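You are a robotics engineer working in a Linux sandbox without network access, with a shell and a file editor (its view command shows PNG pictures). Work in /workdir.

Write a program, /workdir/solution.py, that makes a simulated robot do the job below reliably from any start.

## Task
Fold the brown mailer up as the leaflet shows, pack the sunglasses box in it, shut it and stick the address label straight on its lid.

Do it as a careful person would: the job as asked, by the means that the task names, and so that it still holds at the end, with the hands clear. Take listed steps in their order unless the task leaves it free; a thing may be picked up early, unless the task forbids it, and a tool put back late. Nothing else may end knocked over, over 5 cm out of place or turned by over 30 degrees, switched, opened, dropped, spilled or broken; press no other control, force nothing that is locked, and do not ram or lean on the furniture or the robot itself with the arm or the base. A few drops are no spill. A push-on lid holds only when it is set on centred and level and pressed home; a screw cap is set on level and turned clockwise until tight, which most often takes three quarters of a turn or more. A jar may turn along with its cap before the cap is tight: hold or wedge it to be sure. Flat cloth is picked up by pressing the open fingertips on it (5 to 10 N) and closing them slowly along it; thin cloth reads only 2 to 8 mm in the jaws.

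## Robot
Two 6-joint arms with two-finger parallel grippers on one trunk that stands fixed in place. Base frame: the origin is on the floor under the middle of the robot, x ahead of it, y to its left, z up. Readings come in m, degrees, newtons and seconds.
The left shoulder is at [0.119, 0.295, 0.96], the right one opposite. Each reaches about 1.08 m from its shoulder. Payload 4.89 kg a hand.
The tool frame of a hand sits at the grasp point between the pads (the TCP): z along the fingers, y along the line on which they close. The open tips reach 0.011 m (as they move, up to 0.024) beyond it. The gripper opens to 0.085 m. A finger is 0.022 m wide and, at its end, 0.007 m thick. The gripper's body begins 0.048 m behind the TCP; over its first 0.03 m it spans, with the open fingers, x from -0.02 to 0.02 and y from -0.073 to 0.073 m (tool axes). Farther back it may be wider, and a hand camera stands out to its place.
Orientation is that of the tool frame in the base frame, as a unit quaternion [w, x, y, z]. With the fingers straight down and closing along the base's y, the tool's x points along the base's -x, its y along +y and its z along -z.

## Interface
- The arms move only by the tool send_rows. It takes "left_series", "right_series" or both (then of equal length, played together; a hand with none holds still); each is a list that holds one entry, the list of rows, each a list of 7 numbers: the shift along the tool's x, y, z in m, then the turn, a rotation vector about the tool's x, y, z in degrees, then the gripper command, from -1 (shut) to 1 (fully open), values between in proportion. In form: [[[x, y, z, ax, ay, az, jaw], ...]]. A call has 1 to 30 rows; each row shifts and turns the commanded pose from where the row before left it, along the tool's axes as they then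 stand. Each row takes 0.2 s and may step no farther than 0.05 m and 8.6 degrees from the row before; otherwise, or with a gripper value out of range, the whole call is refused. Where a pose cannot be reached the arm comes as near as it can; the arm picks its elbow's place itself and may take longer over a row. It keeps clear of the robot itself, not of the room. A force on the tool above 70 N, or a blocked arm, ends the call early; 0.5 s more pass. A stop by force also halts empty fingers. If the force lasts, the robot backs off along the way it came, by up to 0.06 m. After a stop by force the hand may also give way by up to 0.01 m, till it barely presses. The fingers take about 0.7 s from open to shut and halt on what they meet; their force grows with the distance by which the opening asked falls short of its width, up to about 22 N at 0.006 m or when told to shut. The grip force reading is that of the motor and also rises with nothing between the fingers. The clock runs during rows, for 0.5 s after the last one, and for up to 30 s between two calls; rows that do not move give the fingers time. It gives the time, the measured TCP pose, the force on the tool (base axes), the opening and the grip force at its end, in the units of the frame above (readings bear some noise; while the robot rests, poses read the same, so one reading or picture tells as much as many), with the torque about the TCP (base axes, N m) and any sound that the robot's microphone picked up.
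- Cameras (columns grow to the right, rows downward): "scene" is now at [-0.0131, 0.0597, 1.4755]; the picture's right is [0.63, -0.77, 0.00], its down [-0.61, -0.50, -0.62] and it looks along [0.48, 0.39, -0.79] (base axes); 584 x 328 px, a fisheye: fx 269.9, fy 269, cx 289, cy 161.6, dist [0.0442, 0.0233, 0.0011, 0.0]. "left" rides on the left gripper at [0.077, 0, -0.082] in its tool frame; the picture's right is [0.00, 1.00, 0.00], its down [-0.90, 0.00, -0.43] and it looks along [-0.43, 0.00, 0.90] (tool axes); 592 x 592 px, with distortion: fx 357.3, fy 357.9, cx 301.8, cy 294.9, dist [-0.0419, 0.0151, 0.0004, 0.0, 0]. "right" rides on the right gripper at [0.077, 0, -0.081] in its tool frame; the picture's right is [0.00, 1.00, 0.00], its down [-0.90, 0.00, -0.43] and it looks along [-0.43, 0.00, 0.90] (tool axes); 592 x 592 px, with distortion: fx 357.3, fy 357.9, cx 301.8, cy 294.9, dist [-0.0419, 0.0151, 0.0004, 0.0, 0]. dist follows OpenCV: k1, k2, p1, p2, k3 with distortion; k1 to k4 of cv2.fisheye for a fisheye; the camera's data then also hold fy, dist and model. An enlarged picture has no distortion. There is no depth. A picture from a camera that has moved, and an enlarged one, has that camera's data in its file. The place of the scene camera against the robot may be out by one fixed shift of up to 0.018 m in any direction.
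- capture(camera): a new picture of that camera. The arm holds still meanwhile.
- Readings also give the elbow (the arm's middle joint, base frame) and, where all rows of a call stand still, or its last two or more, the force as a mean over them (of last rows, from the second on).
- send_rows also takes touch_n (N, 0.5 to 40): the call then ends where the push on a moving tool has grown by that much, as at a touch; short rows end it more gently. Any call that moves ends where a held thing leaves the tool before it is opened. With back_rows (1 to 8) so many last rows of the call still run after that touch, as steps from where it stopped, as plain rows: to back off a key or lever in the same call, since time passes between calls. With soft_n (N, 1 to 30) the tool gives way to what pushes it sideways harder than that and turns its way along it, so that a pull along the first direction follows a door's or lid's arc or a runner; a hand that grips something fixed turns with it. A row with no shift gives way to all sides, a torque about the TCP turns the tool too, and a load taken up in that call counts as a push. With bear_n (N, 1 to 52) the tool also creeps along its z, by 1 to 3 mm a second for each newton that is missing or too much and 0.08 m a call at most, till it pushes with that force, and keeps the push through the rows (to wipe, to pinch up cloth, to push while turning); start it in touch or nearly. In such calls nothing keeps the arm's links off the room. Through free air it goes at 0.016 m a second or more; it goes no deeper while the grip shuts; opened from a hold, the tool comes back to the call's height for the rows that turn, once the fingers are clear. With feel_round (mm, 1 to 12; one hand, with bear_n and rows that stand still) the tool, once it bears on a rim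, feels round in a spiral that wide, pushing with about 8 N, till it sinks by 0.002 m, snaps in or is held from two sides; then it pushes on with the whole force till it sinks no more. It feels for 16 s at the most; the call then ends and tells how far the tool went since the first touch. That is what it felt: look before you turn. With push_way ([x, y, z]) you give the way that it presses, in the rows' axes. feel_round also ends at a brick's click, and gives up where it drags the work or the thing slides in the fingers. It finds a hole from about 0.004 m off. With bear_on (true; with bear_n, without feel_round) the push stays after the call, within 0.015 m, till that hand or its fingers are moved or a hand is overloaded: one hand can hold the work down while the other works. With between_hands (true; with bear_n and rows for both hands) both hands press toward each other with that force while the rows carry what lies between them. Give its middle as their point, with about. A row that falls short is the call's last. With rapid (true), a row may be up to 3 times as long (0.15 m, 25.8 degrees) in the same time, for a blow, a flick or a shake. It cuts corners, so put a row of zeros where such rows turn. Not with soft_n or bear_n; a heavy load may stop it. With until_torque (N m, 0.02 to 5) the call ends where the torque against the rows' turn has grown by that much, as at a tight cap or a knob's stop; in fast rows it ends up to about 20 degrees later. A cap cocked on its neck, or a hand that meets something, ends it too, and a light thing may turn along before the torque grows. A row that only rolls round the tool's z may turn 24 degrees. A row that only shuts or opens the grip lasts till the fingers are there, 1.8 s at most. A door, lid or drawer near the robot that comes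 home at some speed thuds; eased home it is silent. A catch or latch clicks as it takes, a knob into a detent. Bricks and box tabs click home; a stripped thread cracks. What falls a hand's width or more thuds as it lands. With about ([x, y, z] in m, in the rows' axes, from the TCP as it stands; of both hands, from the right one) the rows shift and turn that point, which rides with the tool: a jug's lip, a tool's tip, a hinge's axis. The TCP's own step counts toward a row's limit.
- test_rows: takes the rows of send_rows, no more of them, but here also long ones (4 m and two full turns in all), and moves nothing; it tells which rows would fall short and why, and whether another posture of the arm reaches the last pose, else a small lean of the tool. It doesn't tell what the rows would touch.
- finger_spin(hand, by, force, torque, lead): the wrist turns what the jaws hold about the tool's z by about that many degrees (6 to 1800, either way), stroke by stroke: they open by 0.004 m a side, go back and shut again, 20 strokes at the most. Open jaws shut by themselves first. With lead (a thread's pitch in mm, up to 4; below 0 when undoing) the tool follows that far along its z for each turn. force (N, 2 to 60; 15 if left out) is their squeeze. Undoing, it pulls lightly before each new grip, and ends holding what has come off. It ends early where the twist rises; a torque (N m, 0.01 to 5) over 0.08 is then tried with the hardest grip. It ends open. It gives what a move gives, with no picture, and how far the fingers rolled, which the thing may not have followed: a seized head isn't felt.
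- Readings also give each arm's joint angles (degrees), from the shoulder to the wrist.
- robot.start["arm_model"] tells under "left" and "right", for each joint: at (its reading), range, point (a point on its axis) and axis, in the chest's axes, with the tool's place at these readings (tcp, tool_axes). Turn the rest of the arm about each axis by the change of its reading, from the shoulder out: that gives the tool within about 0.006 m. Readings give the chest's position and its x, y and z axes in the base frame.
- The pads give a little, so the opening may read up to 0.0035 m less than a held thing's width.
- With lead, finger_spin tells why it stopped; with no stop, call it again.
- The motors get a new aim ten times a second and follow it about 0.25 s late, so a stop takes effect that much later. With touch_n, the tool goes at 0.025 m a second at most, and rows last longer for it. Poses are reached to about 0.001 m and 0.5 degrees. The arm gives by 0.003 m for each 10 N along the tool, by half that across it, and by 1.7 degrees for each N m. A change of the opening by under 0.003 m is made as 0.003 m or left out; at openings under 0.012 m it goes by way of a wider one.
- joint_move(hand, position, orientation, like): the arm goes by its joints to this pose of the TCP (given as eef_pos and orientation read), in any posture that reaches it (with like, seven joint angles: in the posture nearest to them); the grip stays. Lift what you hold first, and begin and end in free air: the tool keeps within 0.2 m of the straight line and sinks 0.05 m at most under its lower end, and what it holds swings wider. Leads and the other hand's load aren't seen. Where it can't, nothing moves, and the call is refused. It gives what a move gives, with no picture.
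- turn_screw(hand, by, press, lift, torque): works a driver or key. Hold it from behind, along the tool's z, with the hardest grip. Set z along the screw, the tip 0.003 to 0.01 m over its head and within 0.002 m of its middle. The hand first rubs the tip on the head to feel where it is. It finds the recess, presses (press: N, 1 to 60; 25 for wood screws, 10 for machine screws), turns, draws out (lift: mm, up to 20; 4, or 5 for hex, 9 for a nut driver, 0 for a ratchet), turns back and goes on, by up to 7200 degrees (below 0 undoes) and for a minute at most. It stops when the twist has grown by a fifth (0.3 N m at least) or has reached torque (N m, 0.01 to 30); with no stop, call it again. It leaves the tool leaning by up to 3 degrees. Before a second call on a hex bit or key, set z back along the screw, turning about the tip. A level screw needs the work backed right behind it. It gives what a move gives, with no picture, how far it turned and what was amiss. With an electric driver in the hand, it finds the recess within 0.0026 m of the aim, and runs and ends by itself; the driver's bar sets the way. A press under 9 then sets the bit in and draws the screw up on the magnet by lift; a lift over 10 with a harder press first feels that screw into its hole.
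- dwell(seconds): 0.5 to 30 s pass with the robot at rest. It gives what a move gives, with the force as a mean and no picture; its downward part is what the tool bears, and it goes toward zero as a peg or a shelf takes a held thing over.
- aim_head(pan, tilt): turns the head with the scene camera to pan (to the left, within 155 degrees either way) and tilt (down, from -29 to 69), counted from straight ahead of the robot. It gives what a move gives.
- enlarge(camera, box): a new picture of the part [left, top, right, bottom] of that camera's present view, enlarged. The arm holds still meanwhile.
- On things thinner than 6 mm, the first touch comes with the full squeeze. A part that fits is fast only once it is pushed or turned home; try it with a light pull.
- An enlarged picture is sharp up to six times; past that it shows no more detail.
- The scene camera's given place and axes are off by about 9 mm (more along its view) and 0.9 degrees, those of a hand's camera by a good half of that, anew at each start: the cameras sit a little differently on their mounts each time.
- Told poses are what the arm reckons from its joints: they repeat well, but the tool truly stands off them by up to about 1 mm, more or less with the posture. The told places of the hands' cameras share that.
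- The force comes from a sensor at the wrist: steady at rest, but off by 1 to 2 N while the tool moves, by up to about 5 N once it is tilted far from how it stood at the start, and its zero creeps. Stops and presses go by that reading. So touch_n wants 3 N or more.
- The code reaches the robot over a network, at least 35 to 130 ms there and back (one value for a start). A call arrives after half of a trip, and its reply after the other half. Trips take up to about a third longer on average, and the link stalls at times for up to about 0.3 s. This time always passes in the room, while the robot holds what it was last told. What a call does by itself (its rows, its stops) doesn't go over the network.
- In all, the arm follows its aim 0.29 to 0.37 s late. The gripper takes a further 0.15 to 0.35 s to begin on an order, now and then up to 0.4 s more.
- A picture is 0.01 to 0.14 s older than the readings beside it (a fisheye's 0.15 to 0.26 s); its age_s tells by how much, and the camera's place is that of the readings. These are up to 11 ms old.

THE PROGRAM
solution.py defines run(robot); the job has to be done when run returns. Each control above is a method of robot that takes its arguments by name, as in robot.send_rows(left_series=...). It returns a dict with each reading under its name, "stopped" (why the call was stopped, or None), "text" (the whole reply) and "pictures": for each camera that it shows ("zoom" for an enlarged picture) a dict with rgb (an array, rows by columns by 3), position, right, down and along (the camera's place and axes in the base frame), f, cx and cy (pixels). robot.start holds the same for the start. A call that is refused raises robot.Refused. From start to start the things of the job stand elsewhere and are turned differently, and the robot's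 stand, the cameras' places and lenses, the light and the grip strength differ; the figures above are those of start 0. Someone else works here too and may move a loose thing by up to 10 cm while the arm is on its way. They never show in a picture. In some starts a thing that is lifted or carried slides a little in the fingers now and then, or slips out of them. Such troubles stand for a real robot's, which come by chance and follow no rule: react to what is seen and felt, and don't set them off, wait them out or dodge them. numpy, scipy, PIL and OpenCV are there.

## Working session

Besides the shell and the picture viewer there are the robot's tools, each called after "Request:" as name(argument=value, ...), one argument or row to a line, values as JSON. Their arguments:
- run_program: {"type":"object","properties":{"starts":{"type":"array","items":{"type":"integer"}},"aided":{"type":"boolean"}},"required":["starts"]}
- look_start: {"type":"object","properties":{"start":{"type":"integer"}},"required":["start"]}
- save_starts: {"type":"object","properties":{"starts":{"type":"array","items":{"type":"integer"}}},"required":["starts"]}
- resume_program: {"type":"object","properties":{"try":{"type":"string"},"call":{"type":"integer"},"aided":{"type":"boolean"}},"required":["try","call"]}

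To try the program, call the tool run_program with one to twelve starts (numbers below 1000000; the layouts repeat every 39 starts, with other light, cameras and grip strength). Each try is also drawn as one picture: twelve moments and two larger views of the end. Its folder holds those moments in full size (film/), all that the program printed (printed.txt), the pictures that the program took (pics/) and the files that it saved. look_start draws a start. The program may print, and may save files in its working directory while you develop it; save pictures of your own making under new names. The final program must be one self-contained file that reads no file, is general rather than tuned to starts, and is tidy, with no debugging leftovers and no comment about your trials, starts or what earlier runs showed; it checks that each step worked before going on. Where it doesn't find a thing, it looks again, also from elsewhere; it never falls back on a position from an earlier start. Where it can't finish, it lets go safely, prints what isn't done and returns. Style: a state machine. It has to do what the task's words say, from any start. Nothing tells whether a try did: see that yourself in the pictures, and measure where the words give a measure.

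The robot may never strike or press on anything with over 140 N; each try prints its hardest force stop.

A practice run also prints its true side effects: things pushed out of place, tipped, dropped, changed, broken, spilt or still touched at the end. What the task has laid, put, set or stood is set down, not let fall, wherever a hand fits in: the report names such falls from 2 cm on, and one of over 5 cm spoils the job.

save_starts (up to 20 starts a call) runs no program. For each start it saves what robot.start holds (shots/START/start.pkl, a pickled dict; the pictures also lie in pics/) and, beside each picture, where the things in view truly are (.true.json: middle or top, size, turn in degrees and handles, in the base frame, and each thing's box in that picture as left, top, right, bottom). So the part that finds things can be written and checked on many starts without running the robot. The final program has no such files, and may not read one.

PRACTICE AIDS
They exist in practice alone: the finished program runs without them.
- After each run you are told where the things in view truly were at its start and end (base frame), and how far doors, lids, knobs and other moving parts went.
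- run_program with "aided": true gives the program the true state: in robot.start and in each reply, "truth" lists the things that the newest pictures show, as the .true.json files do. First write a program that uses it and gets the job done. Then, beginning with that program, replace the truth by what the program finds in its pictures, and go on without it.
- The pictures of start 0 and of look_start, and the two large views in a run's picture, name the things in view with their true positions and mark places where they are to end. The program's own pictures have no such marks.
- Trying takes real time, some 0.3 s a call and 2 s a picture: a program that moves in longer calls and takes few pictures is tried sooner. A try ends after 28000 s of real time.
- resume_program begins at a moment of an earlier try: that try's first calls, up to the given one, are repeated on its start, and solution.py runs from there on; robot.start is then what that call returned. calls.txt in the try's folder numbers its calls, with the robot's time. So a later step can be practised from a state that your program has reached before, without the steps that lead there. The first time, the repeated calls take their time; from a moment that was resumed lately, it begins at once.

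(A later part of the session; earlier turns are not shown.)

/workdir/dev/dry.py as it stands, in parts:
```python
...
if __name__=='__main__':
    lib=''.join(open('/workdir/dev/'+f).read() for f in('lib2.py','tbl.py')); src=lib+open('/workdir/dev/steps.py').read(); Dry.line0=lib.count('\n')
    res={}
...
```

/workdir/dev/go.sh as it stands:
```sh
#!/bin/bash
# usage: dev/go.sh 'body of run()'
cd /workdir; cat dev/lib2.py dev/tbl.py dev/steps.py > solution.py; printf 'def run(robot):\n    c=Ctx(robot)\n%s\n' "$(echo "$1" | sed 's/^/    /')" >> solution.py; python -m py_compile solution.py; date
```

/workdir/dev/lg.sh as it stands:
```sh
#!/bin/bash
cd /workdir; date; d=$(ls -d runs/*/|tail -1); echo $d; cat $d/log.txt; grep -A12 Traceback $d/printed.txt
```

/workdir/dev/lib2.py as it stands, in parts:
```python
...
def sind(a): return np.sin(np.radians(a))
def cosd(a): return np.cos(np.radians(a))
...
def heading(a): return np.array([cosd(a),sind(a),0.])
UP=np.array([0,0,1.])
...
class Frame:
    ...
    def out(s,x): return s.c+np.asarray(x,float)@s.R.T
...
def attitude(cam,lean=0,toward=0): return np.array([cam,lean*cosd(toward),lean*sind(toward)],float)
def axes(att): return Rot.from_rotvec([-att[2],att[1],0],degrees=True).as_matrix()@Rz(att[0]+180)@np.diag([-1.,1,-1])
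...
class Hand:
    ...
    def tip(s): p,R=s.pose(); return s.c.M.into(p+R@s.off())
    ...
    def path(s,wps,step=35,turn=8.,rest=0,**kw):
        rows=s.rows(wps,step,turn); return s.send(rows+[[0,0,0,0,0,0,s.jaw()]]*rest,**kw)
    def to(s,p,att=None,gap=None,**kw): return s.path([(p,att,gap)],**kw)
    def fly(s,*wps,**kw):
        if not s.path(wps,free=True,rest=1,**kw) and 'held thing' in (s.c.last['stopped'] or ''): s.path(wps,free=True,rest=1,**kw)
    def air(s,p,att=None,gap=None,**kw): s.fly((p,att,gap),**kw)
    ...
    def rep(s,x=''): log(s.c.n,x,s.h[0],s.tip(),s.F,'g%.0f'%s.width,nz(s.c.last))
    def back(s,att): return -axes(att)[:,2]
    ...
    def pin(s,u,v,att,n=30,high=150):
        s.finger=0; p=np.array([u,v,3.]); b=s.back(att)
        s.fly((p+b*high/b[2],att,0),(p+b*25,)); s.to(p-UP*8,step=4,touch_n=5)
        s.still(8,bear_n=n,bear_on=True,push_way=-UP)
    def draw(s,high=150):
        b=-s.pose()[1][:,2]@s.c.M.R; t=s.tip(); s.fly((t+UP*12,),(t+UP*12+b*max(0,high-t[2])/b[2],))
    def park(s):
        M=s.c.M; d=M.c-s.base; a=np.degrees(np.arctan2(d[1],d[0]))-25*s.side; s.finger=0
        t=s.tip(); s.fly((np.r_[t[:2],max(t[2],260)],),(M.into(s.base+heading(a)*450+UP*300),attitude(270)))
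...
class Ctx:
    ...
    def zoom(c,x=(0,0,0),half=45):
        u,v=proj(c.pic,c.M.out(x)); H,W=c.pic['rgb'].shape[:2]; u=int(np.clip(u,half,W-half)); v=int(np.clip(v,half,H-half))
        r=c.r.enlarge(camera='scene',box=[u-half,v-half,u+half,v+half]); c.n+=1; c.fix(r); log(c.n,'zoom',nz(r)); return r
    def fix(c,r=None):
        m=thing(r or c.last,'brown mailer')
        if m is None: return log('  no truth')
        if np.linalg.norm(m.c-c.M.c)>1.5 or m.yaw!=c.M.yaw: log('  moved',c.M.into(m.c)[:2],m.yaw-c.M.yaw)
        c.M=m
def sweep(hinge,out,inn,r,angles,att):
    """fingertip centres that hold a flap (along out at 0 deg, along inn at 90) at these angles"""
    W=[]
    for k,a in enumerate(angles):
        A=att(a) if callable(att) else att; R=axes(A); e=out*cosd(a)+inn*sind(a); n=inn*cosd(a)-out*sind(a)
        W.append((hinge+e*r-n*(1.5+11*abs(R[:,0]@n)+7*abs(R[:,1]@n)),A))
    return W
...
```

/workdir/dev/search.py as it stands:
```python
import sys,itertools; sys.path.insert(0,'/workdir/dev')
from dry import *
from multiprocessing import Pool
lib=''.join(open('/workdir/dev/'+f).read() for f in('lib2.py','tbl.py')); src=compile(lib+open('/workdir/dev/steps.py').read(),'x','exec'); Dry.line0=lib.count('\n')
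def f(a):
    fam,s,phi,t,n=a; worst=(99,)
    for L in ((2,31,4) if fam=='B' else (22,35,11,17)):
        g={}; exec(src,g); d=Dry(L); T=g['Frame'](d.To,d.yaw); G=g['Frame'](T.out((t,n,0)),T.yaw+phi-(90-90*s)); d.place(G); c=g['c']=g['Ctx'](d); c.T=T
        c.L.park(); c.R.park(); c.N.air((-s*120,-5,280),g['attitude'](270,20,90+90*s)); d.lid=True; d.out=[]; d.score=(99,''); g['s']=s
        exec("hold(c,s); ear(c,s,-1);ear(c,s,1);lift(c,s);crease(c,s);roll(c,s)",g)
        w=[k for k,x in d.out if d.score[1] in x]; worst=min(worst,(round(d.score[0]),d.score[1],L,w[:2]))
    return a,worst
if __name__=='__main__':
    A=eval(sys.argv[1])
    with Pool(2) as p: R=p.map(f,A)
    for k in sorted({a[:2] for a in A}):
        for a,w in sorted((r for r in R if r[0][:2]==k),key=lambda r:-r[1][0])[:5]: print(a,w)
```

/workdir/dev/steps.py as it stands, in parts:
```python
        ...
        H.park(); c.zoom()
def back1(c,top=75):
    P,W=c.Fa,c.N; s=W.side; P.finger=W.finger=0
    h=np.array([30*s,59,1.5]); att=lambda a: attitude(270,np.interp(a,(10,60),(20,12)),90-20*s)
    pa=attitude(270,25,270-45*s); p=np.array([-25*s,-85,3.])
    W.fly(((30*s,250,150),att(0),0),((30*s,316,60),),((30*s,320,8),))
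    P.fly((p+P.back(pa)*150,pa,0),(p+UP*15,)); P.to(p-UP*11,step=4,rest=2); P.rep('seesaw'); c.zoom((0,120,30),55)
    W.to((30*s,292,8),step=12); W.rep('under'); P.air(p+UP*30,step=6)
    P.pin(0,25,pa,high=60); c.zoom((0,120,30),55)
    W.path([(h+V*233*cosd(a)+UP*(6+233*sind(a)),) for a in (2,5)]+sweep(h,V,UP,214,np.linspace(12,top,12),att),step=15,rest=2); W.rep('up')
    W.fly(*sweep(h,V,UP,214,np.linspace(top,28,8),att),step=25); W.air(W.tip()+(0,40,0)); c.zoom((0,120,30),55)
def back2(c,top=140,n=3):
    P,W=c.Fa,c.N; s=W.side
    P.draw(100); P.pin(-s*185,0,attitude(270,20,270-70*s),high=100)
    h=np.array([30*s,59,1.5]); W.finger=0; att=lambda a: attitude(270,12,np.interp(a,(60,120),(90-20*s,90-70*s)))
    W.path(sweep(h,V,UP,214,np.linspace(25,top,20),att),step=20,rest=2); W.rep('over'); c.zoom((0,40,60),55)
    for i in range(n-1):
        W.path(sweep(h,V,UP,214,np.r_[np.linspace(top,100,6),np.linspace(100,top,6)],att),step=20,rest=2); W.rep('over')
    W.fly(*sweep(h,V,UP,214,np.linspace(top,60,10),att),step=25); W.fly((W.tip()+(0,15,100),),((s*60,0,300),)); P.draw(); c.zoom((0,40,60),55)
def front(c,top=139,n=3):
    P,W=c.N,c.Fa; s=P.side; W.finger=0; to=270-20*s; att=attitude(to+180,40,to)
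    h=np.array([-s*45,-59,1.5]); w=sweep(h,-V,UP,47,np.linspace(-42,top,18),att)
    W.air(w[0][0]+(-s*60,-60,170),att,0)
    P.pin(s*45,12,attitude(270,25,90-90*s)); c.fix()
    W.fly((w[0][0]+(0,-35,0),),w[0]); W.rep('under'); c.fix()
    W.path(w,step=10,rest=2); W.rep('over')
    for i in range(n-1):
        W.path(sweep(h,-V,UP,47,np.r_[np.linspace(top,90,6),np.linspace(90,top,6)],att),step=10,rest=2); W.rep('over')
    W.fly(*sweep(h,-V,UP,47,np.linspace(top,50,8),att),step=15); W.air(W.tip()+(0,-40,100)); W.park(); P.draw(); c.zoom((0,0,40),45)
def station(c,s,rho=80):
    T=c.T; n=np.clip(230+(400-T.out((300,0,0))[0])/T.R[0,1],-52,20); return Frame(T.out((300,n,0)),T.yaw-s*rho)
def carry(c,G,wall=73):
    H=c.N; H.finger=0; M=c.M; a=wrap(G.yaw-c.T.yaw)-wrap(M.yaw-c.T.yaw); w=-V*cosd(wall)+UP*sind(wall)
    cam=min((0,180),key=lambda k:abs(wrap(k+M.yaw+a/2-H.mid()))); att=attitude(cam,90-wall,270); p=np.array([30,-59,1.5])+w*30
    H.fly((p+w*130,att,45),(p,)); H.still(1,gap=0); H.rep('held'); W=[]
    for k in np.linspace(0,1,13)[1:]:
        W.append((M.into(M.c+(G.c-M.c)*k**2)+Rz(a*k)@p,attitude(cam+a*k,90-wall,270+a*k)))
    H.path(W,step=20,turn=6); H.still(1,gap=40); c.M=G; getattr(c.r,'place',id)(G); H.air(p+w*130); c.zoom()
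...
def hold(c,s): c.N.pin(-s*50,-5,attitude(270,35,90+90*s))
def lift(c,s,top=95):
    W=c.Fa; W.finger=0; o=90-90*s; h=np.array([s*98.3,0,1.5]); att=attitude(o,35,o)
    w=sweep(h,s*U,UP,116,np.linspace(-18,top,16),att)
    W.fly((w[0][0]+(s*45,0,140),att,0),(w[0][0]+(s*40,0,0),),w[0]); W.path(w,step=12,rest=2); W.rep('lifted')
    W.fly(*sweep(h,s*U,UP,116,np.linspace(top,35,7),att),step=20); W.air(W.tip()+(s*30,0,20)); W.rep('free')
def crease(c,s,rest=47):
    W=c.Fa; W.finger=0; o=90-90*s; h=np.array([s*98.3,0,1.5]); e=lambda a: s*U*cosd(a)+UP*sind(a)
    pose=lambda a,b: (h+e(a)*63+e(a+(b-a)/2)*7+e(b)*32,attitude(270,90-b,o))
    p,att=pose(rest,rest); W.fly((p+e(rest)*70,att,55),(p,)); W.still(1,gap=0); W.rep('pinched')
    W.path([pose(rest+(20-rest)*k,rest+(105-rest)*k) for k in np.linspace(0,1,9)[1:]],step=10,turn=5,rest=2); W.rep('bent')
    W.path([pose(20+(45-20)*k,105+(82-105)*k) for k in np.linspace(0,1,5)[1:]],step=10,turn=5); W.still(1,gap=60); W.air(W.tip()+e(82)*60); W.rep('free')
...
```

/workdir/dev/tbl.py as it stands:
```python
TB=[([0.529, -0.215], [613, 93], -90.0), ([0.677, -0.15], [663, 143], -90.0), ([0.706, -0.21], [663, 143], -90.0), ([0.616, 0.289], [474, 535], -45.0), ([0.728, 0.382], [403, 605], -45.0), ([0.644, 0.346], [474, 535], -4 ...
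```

```bash
cd /workdir; python - <<'EOF'
s=open('/workdir/dev/steps.py').read()
a=s.index('def station'); b=s.index('def carry')
s=s[:a]+'''def station(c,s):
    p=c.T.out((262,-65,0)); d=c.Fa.base-p; return Frame(p,np.degrees(np.arctan2(d[1],d[0]))-(90-90*s)-3)
'''+s[b:]
s=s.replace("to=270-20*s; att=attitude(to+180,40,to)","to=270-20*s; att=attitude(to+180,36,to)")
s=s.replace("P.pin(-s*185,0,attitude(270,20,270-70*s),high=100)","P.pin(-s*185,0,attitude(270,15,270-45*s),high=100)")
open('/workdir/dev/steps.py','w').write(s)
open('/workdir/dev/tbl.py','a').write('')
EOF
python dev/dry.py "back1(c);back2(c);front(c)
for s in (c.Fa.side,c.N.side): carry(c,station(c,s)); hold(c,s); ear(c,s,-1);ear(c,s,1);lift(c,s);crease(c,s);roll(c,s);c.Fa.park();c.N.draw()"
dev/go.sh "c.T=Frame((613,93),-90); back1(c); log('BACK1',c.n); back2(c); log('BACK2',c.n); front(c); log('FRONT',c.n); s=-1
if 'bw=7' not in nz(c.zoom()) and 'bw=8' not in nz(c.last) and 'bw=6' not in nz(c.last): return
carry(c,station(c,s)); hold(c,s); log('HELD',c.n); c.zoom((-90,0,30),30); ear(c,s,-1); ear(c,s,1); c.zoom((-90,0,30),25); log('EARS',c.n)"
```

```text
calls 142 time 340
front:46l slab 19(31,2,8+)
front:47l slab 19(31,2,8)
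lift:73l slab 23(31,2)
roll:83l slab 39(31)
<module>:-114r reach -15(17,11)
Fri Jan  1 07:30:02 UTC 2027
```

Request:
resume_program(
  try="runs/015_start2",
  call=28,
  aided=true,
)

```text
start 2: the program ran to its end; ended at 178 s after 43 calls; force stops 0; side effects: none; picture: runs/019_start2/film.png
truly, at the start (base frame, m): brown mailer middle [0.529, -0.215, 0.741], turned -86.0 degrees; sunglasses box middle [0.608, -0.525, 0.758], turned -19.0 degrees; brown mailer inside top [0.533, -0.215, 0.743], turned -86.0 degrees; address label middle [0.771, -0.518, 0.815], turned -73.0 degrees; brown mailer right front ear middle [0.448, -0.341, 0.741], turned to -0.0 degrees (shut 90.0, open 0.0); brown mailer right inner wall middle [0.542, -0.414, 0.741], turned to 0.0 degrees (shut 90.0, open 0.0); brown mailer right wall top middle [0.539, -0.38, 0.741], turned to 0.0 degrees (shut 90.0, open 0.0); brown mailer right outer wall middle [0.537, -0.345, 0.741], turned to -0.0 degrees (shut 90.0, open 0.0); brown mailer left wall top middle [0.519, -0.05, 0.741], turned to 0.0 degrees (shut 90.0, open 0.0); brown mailer left inner wall middle [0.517, -0.016, 0.741], turned to 0.0 degrees (shut 90.0, open 0.0); brown mailer left outer wall middle [0.521, -0.085, 0.741], turned to -0.0 degrees (shut 90.0, open 0.0); brown mailer left back ear middle [0.611, -0.089, 0.741], turned to 0.0 degrees (shut 90.0, open 0.0); ear grip middle [0.613, 0.093, 0.764], turned -90.0 degrees; brow pad middle [0.543, 0.093, 0.754], turned -90.0 degrees; brown mailer left front ear middle [0.433, -0.1, 0.741], turned to -0.0 degrees (shut 90.0, open 0.0); side shield middle [0.686, 0.093, 0.772], turned -90.0 degrees
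truly, at the end (base frame, m): brown mailer middle [0.474, -0.184, 0.742], turned -93.0 degrees; sunglasses box middle [0.608, -0.525, 0.758], turned -19.0 degrees; brown mailer inside top [0.478, -0.184, 0.743], turned -93.0 degrees; address label middle [0.771, -0.518, 0.815], turned -73.0 degrees; brown mailer right outer wall middle [0.468, -0.314, 0.742], turned to 0.0 degrees (shut 90.0, open 0.0); brown mailer right wall top middle [0.467, -0.349, 0.742], turned to -0.0 degrees (shut 90.0, open 0.0); brown mailer right inner wall middle [0.465, -0.383, 0.742], turned to -0.0 degrees (shut 90.0, open 0.0); brown mailer right back ear middle [0.558, -0.309, 0.742], turned to 0.0 degrees (shut 90.0, open 0.0); brown mailer right front ear middle [0.382, -0.301, 0.731], turned to 0.0 degrees (shut 90.0, open 0.0); brown mailer back wall middle [0.565, -0.188, 0.742], turned to -0.0 degrees (shut 90.0, open 0.0); brown mailer right lid wing middle [0.649, -0.302, 0.742], turned to -0.0 degrees (shut 90.0, open 0.0); brown mailer front wall middle [0.386, -0.18, 0.73], turned to -20.9 degrees (shut 90.0, open 0.0); brown mailer lid middle [0.654, -0.192, 0.742], turned to 0.1 degrees (shut 90.0, open 0.0); brown mailer left outer wall middle [0.48, -0.054, 0.742], turned to 0.2 degrees (shut 90.0, open 0.0); brown mailer left back ear middle [0.569, -0.067, 0.742], turned to 0.1 degrees (shut 90.0, open 0.0); brow pad middle [0.543, 0.179, 0.754], turned -90.0 degrees
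truly, parts that move: brown mailer right front ear turns from 90 (shut) to 0 (open) degrees: -0 at the start, -0 to -0 on the way, 0 at the end; brown mailer right inner wall turns from 90 (shut) to 0 (open) degrees: 0 at the start, 0 to 0 on the way, -0 at the end; brown mailer right wall top turns from 90 (shut) to 0 (open) degrees: 0 at the start, 0 to 0 on the way, -0 at the end; brown mailer right outer wall turns from 90 (shut) to 0 (open) degrees: -0 at the start, -0 to -0 on the way, 0 at the end; brown mailer left wall top turns from 90 (shut) to 0 (open) degrees: 0 at the start, -0.3 to 0 on the way, -0.3 at the end; brown mailer left inner wall turns from 90 (shut) to 0 (open) degrees: 0 at the start, 0 to 0.4 on the way, 0.3 at the end; brown mailer left outer wall turns from 90 (shut) to 0 (open) degrees: -0 at the start, -0 to 0.2 on the way, 0.2 at the end; brown mailer left back ear turns from 90 (shut) to 0 (open) degrees: 0 at the start, 0 to 0.1 on the way, 0.1 at the end
```

```bash
/workdir/dev/lg.sh
```

```text
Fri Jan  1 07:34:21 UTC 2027
runs/019_start2/
4 seesaw l [-25.  -85.1  -7.6] [-1.  -0.1  1.2] g0 bw=-1 fw=-1
  moved [-1. -2.] 0.0
5 zoom bw=-1 fw=-1
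6 under r [ 29.7 292.    8.1] [-0.1  0.3 -0.2] g0 bw=-1 fw=-1
  moved [ -0. -11.] -1.0
11 zoom fw=-1
12 up r [ 29.1 125.9 205.6] [-0.1  0.6 -0.3] g0 fw=-1
15 zoom fw=-1
BACK1 15
21 over r [ 30.  -99.4 145.7] [-0.2 -0.4  0.1] g0 fw=-1
22 zoom fw=-1
23 over r [ 30.1 -99.6 145.9] [0.4 0.4 0.2] g0 fw=-1
24 over r [ 30.1 -99.2 146.2] [0.2 0.1 0.6] g0 fw=-1
28 zoom fw=-1
BACK2 28
33 under l [-43.9 -93.8 -32.6] [-1.7 -5.4  1. ] g0 fw=-45
  moved [-0.  2.] -1.0
34 over l [-45.4 -25.   35.6] [-2.2 -0.4  0. ] g0 fw=-21
35 over l [-45.2 -25.2  35.4] [-2.3 -0.2  0. ] g0 fw=-21
36 over l [-45.  -24.8  35.5] [-2.2  0.  -0.6] g0 fw=-21
  moved [-0.  1.] -1.0
42 zoom fw=-21
FRONT 42
43 zoom fw=-21
```

```bash
cd /workdir
cat >> dev/lib2.py <<'EOF'
def raising(hinge,out,L,d,angles,att):
    """fingertip centres that carry a flap of length L by its free edge, d from the tip, and push it with the tip once it stands steeper than the finger"""
    W=[]
    for a in angles:
        A=att(a) if callable(att) else att; R=axes(A); e=out*cosd(a)+UP*sind(a); n=UP*cosd(a)-out*sind(a); b=-R[:,2]; x=R[:,0]*np.sign(R[:,0]@n)
        if b@n>0: W.append((hinge+e*L-n*(1.5+7*abs(R[:,1]@n))-x*11-b*d,A))
        else: W+=sweep(hinge,out,UP,L-d,[a],A)
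    return W
EOF
python - <<'EOF'
s=open('/workdir/dev/steps.py').read()
a=s.index('def back1'); b=s.index('def station')
s=s[:a]+'''def back1(c,top=68):
    P,W=c.Fa,c.N; s=W.side; P.finger=W.finger=0; to=90-55*s
    h=np.array([80*s,59,1.5]); att=attitude(to+180,42,to); d=heading(to)
    pa=attitude(270,25,270-45*s); p=np.array([-25*s,-85,3.]); w=raising(h,V,217,20,np.linspace(7,top,12),att); q=np.r_[w[0][0][:2]-d*4,11]
    W.fly((q+d*30+UP*120,att,0),(q+d*40,))
    P.fly((p+P.back(pa)*150,pa,0),(p+UP*15,)); P.to(p-UP*13,step=4,rest=2); P.rep('seesaw'); c.zoom((0,120,30),55)
    W.to(q,step=12); W.rep('under'); P.air(p+UP*30,step=6); c.zoom((0,120,30),55)
    P.pin(0,25,pa,high=60); c.fix(); P.rep('pinned')
    W.path(w,step=15,rest=2); W.rep('up')
    W.fly(*raising(h,V,217,20,np.linspace(top,22,8),att),step=25); W.air(W.tip()+d*40); c.zoom((0,120,30),55)
def back2(c,top=140,n=3):
    P,W=c.Fa,c.N; s=W.side
    P.draw(100); P.pin(-s*185,0,attitude(270,15,270-45*s),high=100)
    h=np.array([30*s,59,1.5]); W.finger=0; att=lambda a: attitude(270,np.interp(a,(30,70),(20,12)),np.interp(a,(60,120),(90,90-70*s)))
    go=lambda *A: raising(h,V,237,22,np.concatenate([np.linspace(a,b,int(abs(b-a)/6)+2) for a,b in zip(A,A[1:])]),att)
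    w=go(20,top); W.fly((W.tip()+V*30,),(w[0][0]+V*10,w[0][1]))
    W.path(w,step=20,rest=2); W.rep('over'); c.zoom((0,40,60),55)
    for i in range(n-1): W.path(go(top,100,top),step=20,rest=2); W.rep('over')
    W.fly(*go(top,60),step=25); W.fly((W.tip()+(0,15,100),),((s*60,0,300),)); P.draw(); c.zoom((0,40,60),55)
def front(c,top=139,n=3):
    P,W=c.N,c.Fa; s=P.side; W.finger=0; to=270-15*s; att=attitude(to+180,40,to); h=np.array([-s*45,-59,1.5])
    go=lambda *A: raising(h,-V,63,16,np.concatenate([np.linspace(a,b,int(abs(b-a)/10)+2) for a,b in zip(A,A[1:])]),att)
    w=go(0,top); q=w[0][0]-UP*10
    W.air(q+(-s*60,-40,170),att,0)
    P.pin(s*45,12,attitude(270,25,90-90*s)); c.fix()
    W.fly((q+(0,-30,60),),(q+(0,-30,0),),(q,)); W.rep('under'); c.fix()
    W.path(w,step=10,rest=2); W.rep('over')
    for i in range(n-1): W.path(go(top,90,top),step=10,rest=2); W.rep('over')
    W.fly(*go(top,50),step=15); W.air(W.tip()+(0,-40,100)); W.park(); P.draw(); c.zoom((0,0,40),45)
'''+s[b:]
a=s.index('def lift'); b=s.index('def crease')
s=s[:a]+'''def lift(c,s,top=95):
    W=c.Fa; W.finger=0; o=90-90*s; h=np.array([s*98.3,0,1.5]); att=attitude(o,35,o) if 0 else attitude(o+180,38,o)
    w=raising(h,s*U,132,18,np.linspace(0,top,14),att); q=w[0][0]-UP*12
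    W.fly((q+(s*35,0,140),att,0),(q+(s*35,0,0),),(q,)); W.path(w,step=12,rest=2); W.rep('lifted')
    W.fly(*raising(h,s*U,132,18,np.linspace(top,35,7),att),step=20); W.air(W.tip()+(s*35,0,20)); W.rep('free')
'''.replace("attitude(o,35,o) if 0 else attitude(o+180,38,o)","attitude(o,35,o)")+s[b:]
open('/workdir/dev/steps.py','w').write(s)
EOF
python dev/dry.py "back1(c);back2(c);front(c)
for s in (c.Fa.side,): carry(c,station(c,s)); hold(c,s); lift(c,s)"
dev/go.sh "c.T=Frame((613,93),-90); back1(c); log('BACK1',c.n)
if 'bw=' not in nz(c.last): return
back2(c); log('BACK2',c.n); front(c); log('FRONT',c.n); s=-1
carry(c,station(c,s)); hold(c,s); log('HELD',c.n); c.zoom((-90,0,30),30); ear(c,s,-1); ear(c,s,1); c.zoom((-90,0,30),25); log('EARS',c.n)"
```

```text
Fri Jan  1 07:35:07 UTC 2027Traceback (most recent call last):
  File "/workdir/dev/dry.py", line 82, in <module>
    g={}; exec(src,g); d=Dry(n); g['c']=g['Ctx'](d); g['c'].L.park(); g['c'].R.park(); d.out=[]; g['c'].T=g['Frame'](d.To,d.yaw); exec(sys.argv[1],g)
                                                                                                                                  ~~~~^^^^^^^^^^^^^^^
  File "<string>", line 1, in <module>
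  File "<string>", line 150, in back1
ValueError: operands could not be broadcast together with shapes (2,) (3,) 
```

```bash
cd /workdir; sed -i 's/q=np.r_\[w\[0\]\[0\]\[:2\]-d\*4,11\]/q=(w[0][0]-d*4)*(1,1,0)+UP*11/' dev/steps.py
python dev/dry.py "back1(c);back2(c);front(c)
for s in (c.Fa.side,): carry(c,station(c,s)); hold(c,s); lift(c,s)"
dev/go.sh "c.T=Frame((613,93),-90); back1(c); log('BACK1',c.n)
if 'bw=' not in nz(c.last): return
back2(c); log('BACK2',c.n); front(c); log('FRONT',c.n); s=-1
carry(c,station(c,s)); hold(c,s); log('HELD',c.n); c.zoom((-90,0,30),30); ear(c,s,-1); ear(c,s,1); c.zoom((-90,0,30),25); log('EARS',c.n)"
```

```text
calls 60 time 160
back1:27r label -10(2,8,31+)
back1:29r label -10(2,8,31+)
back1:31r table -4(2,8,31+); label -1(8,2,31+)
front:48l slab 9(8,31,2+)
front:49l slab 17(2,8,31+)
lift:74l slab 24(31,2,8)
back1:32r wall 19(8,31)
back2:38r wall 18(8,31)
back1:31l table -4(35,11,17+)
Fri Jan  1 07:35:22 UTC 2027
```

```bash
cd /workdir; ls dev; wc -l dev/*.py
```

```text
cam.py
dry.py
go.sh
kin.py
lay.py
lg.sh
lib0.py
lib1.py
lib2.py
search.py
steps.py
tb.pkl
tbl.py
   27 dev/cam.py
   86 dev/dry.py
   34 dev/kin.py
   18 dev/lay.py
   70 dev/lib0.py
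  106 dev/lib1.py
  123 dev/lib2.py
   17 dev/search.py
   89 dev/steps.py
    1 dev/tbl.py
  571 total
```

```bash
cd /workdir; cat dev/lib2.py
```

```text
import numpy as np
from scipy.spatial.transform import Rotation as Rot
np.set_printoptions(precision=1, suppress=True, linewidth=200)
LOG=open('log.txt','w')
def log(*a): print(*a,file=LOG,flush=True)
def sind(a): return np.sin(np.radians(a))
def cosd(a): return np.cos(np.radians(a))
def wrap(a): return (a+180)%360-180
def Rz(d): return Rot.from_euler('z',d,degrees=True).as_matrix()
def heading(a): return np.array([cosd(a),sind(a),0.])
UP=np.array([0,0,1.])
def tipz(gap): return -32.6+np.sqrt(57.2**2-(gap/2-5.5)**2)
class Frame:
    def __init__(s,c,yaw): s.c=np.array([c[0],c[1],740.]); s.yaw=yaw; s.R=Rz(yaw)
    def out(s,x): return s.c+np.asarray(x,float)@s.R.T
    def into(s,p): return (np.asarray(p,float)-s.c)@s.R
def attitude(cam,lean=0,toward=0): return np.array([cam,lean*cosd(toward),lean*sind(toward)],float)
def axes(att): return Rot.from_rotvec([-att[2],att[1],0],degrees=True).as_matrix()@Rz(att[0]+180)@np.diag([-1.,1,-1])
def att_of(R,near):
    w=-R[:,2]; h=np.hypot(w[0],w[1]); l=np.degrees(np.arctan2(h,w[2]))*w[:2]/max(h,1e-9)
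    x=Rot.from_rotvec([l[1],-l[0],0],degrees=True).as_matrix()@R[:,0]
    return np.array([near+wrap(np.degrees(np.arctan2(x[1],x[0]))-near),*l])
class Hand:
    def __init__(s,c,h):
        s.c=c; s.h=h; s.side=-1 if h=='left' else 1; s.base=np.array([60.,-420.*s.side,740]); s.gap=min(85,s.width); s.finger=0
        s.att=np.array([s.mid(),0,0]); s.sync(); s.n=1
    @property
    def width(s): return s.c.last[s.h+'_gripper_width']*1000
    def pose(s):
        q=s.c.last[s.h+'_orientation']; return np.array(s.c.last[s.h+'_eef_pos'])*1000,Rot.from_quat([*q[1:],q[0]]).as_matrix()
    def sync(s,g=1):
        p,R=s.pose(); a=att_of(R,s.att[0]); s.p=p if g==1 else s.p+g*(p-s.p); s.att=s.att+g*(a-s.att); s.n=0 if g==1 else s.n
    @property
    def F(s): return np.array(s.c.last[s.h+'_ft_force'])@s.c.M.R
    def off(s): return np.array([0,s.finger*s.gap/2,tipz(s.gap)])
    def tip(s): p,R=s.pose(); return s.c.M.into(p+R@s.off())
    def jaw(s): return float(np.clip(s.gap/42.5-1,-1,1))
    def world(s,att):
        M=s.c.M; mid=s.mid(); return np.array([mid+wrap(att[0]+M.yaw-mid),*(M.R[:2,:2]@att[1:])])
    def mid(s): d=s.c.M.c-s.base; return 180+np.degrees(np.arctan2(d[1],d[0]))-12*s.side
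    def rows(s,wps,step,turn):
        out=[]
        for w in wps:
            w=(*w,None,None); a0,g0=s.att,s.gap; R0=axes(a0)
            a1=a0 if w[1] is None else s.world(w[1]); g1=g0 if w[2] is None else w[2]
            t0=s.p+R0@s.off(); t1=s.c.M.out(w[0])
            n=max(1,int(np.ceil(max(np.linalg.norm(t1-t0)/step,(abs(a1[0]-a0[0])+np.linalg.norm(a1[1:]-a0[1:]))/turn))))
            for k in np.arange(1,n+1)/n:
                s.gap=g0+(g1-g0)*k; s.att=a0+(a1-a0)*k; R=axes(s.att); p=t0+(t1-t0)*k-R@s.off()
                out.append([*map(float,(p-s.p)@R0/1000),*map(float,Rot.from_matrix(R0.T@R).as_rotvec(degrees=True)),s.jaw()]); s.p,R0=p,R
        return out
    def send(s,rows,free=False,**kw):
        c=s.c
        if 'push_way' in kw: kw['push_way']=list(map(float,s.pose()[1].T@c.M.R@np.array(kw['push_way'],float)))
        for i in range(0,len(rows),30):
            c.last=c.r.send_rows(**{s.h+'_series':[rows[i:i+30]]},**kw); c.n+=1
            x=[l[:150] for l in c.last['text'].split('\n') if 'reach' in l or 'sound' in l or 'click' in l or 'heard' in l]
            if x: log('  !',c.n,x)
            if c.last['stopped'] or 'out of reach' in c.last['text']:
                if 'touch_n' not in kw and 'held thing' not in (c.last['stopped'] or ''): log('  stop:',c.n,(c.last['stopped'] or '')[:150])
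                s.sync(); return False
        if 'bear_n' in kw: s.sync()
        elif free: s.n+=1; s.sync(1/min(s.n,4)-1e-9)
        return True
    def path(s,wps,step=35,turn=8.,rest=0,**kw):
        rows=s.rows(wps,step,turn); return s.send(rows+[[0,0,0,0,0,0,s.jaw()]]*rest,**kw)
    def to(s,p,att=None,gap=None,**kw): return s.path([(p,att,gap)],**kw)
    def fly(s,*wps,**kw):
        if not s.path(wps,free=True,rest=1,**kw) and 'held thing' in (s.c.last['stopped'] or ''): s.path(wps,free=True,rest=1,**kw)
    def air(s,p,att=None,gap=None,**kw): s.fly((p,att,gap),**kw)
    def still(s,n=3,gap=None,**kw):
        if gap is not None: s.gap=gap
        return s.send([[0,0,0,0,0,0,s.jaw()]]*n,**kw)
    def rep(s,x=''): log(s.c.n,x,s.h[0],s.tip(),s.F,'g%.0f'%s.width,nz(s.c.last))
    def back(s,att): return -axes(att)[:,2]
    def use(s,att,d): s.finger=np.sign(axes(att)[:,1]@np.array(d,float))
    def pin(s,u,v,att,n=30,high=150):
        s.finger=0; p=np.array([u,v,3.]); b=s.back(att)
        s.fly((p+b*high/b[2],att,0),(p+b*25,)); s.to(p-UP*8,step=4,touch_n=5)
        s.still(8,bear_n=n,bear_on=True,push_way=-UP)
    def draw(s,high=150):
        b=-s.pose()[1][:,2]@s.c.M.R; t=s.tip(); s.fly((t+UP*12,),(t+UP*12+b*max(0,high-t[2])/b[2],))
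    def park(s):
        M=s.c.M; d=M.c-s.base; a=np.degrees(np.arctan2(d[1],d[0]))-25*s.side; s.finger=0
        t=s.tip(); s.fly((np.r_[t[:2],max(t[2],260)],),(M.into(s.base+heading(a)*450+UP*300),attitude(270)))
SHORT={'front':'f','back':'b','left':'l','right':'r','wall':'w','ear':'e','outer':'o','inner':'i','top':'t','tuck':'tuck','flap':''}
def nz(r): return ' '.join('%s=%.0f'%(''.join(SHORT.get(x,x) for x in k.split()),v) for k,v in sorted((t['name'][13:],t['now']) for t in r.get('truth',[]) if 'now' in t) if abs(v)>0.5)
def thing(r,name):
    for t in r.get('truth',[]):
        if t['name']==name: return Frame(np.array(t['centre'])*1000,t['yaw'])
def proj(pic,P):
    d=np.array(P)/1000-pic['position']; x,y,z=d@pic['right'],d@pic['down'],d@pic['along']
    r=np.hypot(x,y); th=np.arctan2(r,z); k=pic['dist']; td=th*(1+k[0]*th**2+k[1]*th**4)
    return pic['cx']+pic['f']*x/r*td, pic['cy']+pic['f']*y/r*td
class Ctx:
    def __init__(c,robot):
        c.r=robot; c.last=robot.start; c.n=0; r=robot.capture(camera='scene'); c.n+=1; c.pic=r['pictures']['scene']
        c.M=thing(r,'brown mailer') or thing(robot.start,'brown mailer'); c.L=Hand(c,'left'); c.R=Hand(c,'right')
        c.N,c.Fa=sorted((c.L,c.R),key=lambda h:np.linalg.norm(h.base-c.M.c)); c.hand={-1:c.L,1:c.R}
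    def zoom(c,x=(0,0,0),half=45):
        u,v=proj(c.pic,c.M.out(x)); H,W=c.pic['rgb'].shape[:2]; u=int(np.clip(u,half,W-half)); v=int(np.clip(v,half,H-half))
        r=c.r.enlarge(camera='scene',box=[u-half,v-half,u+half,v+half]); c.n+=1; c.fix(r); log(c.n,'zoom',nz(r)); return r
    def fix(c,r=None):
        m=thing(r or c.last,'brown mailer')
        if m is None: return log('  no truth')
        if np.linalg.norm(m.c-c.M.c)>1.5 or m.yaw!=c.M.yaw: log('  moved',c.M.into(m.c)[:2],m.yaw-c.M.yaw)
        c.M=m
def sweep(hinge,out,inn,r,angles,att):
    """fingertip centres that hold a flap (along out at 0 deg, along inn at 90) at these angles"""
    W=[]
    for k,a in enumerate(angles):
        A=att(a) if callable(att) else att; R=axes(A); e=out*cosd(a)+inn*sind(a); n=inn*cosd(a)-out*sind(a)
        W.append((hinge+e*r-n*(1.5+11*abs(R[:,0]@n)+7*abs(R[:,1]@n)),A))
    return W
U,V=np.eye(3)[:2]
def raising(hinge,out,L,d,angles,att):
    """fingertip centres that carry a flap of length L by its free edge, d from the tip, and push it with the tip once it stands steeper than the finger"""
    W=[]
    for a in angles:
        A=att(a) if callable(att) else att; R=axes(A); e=out*cosd(a)+UP*sind(a); n=UP*cosd(a)-out*sind(a); b=-R[:,2]; x=R[:,0]*np.sign(R[:,0]@n)
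        if b@n>0: W.append((hinge+e*L-n*(1.5+7*abs(R[:,1]@n))-x*11-b*d,A))
        else: W+=sweep(hinge,out,UP,L-d,[a],A)
    return W
```

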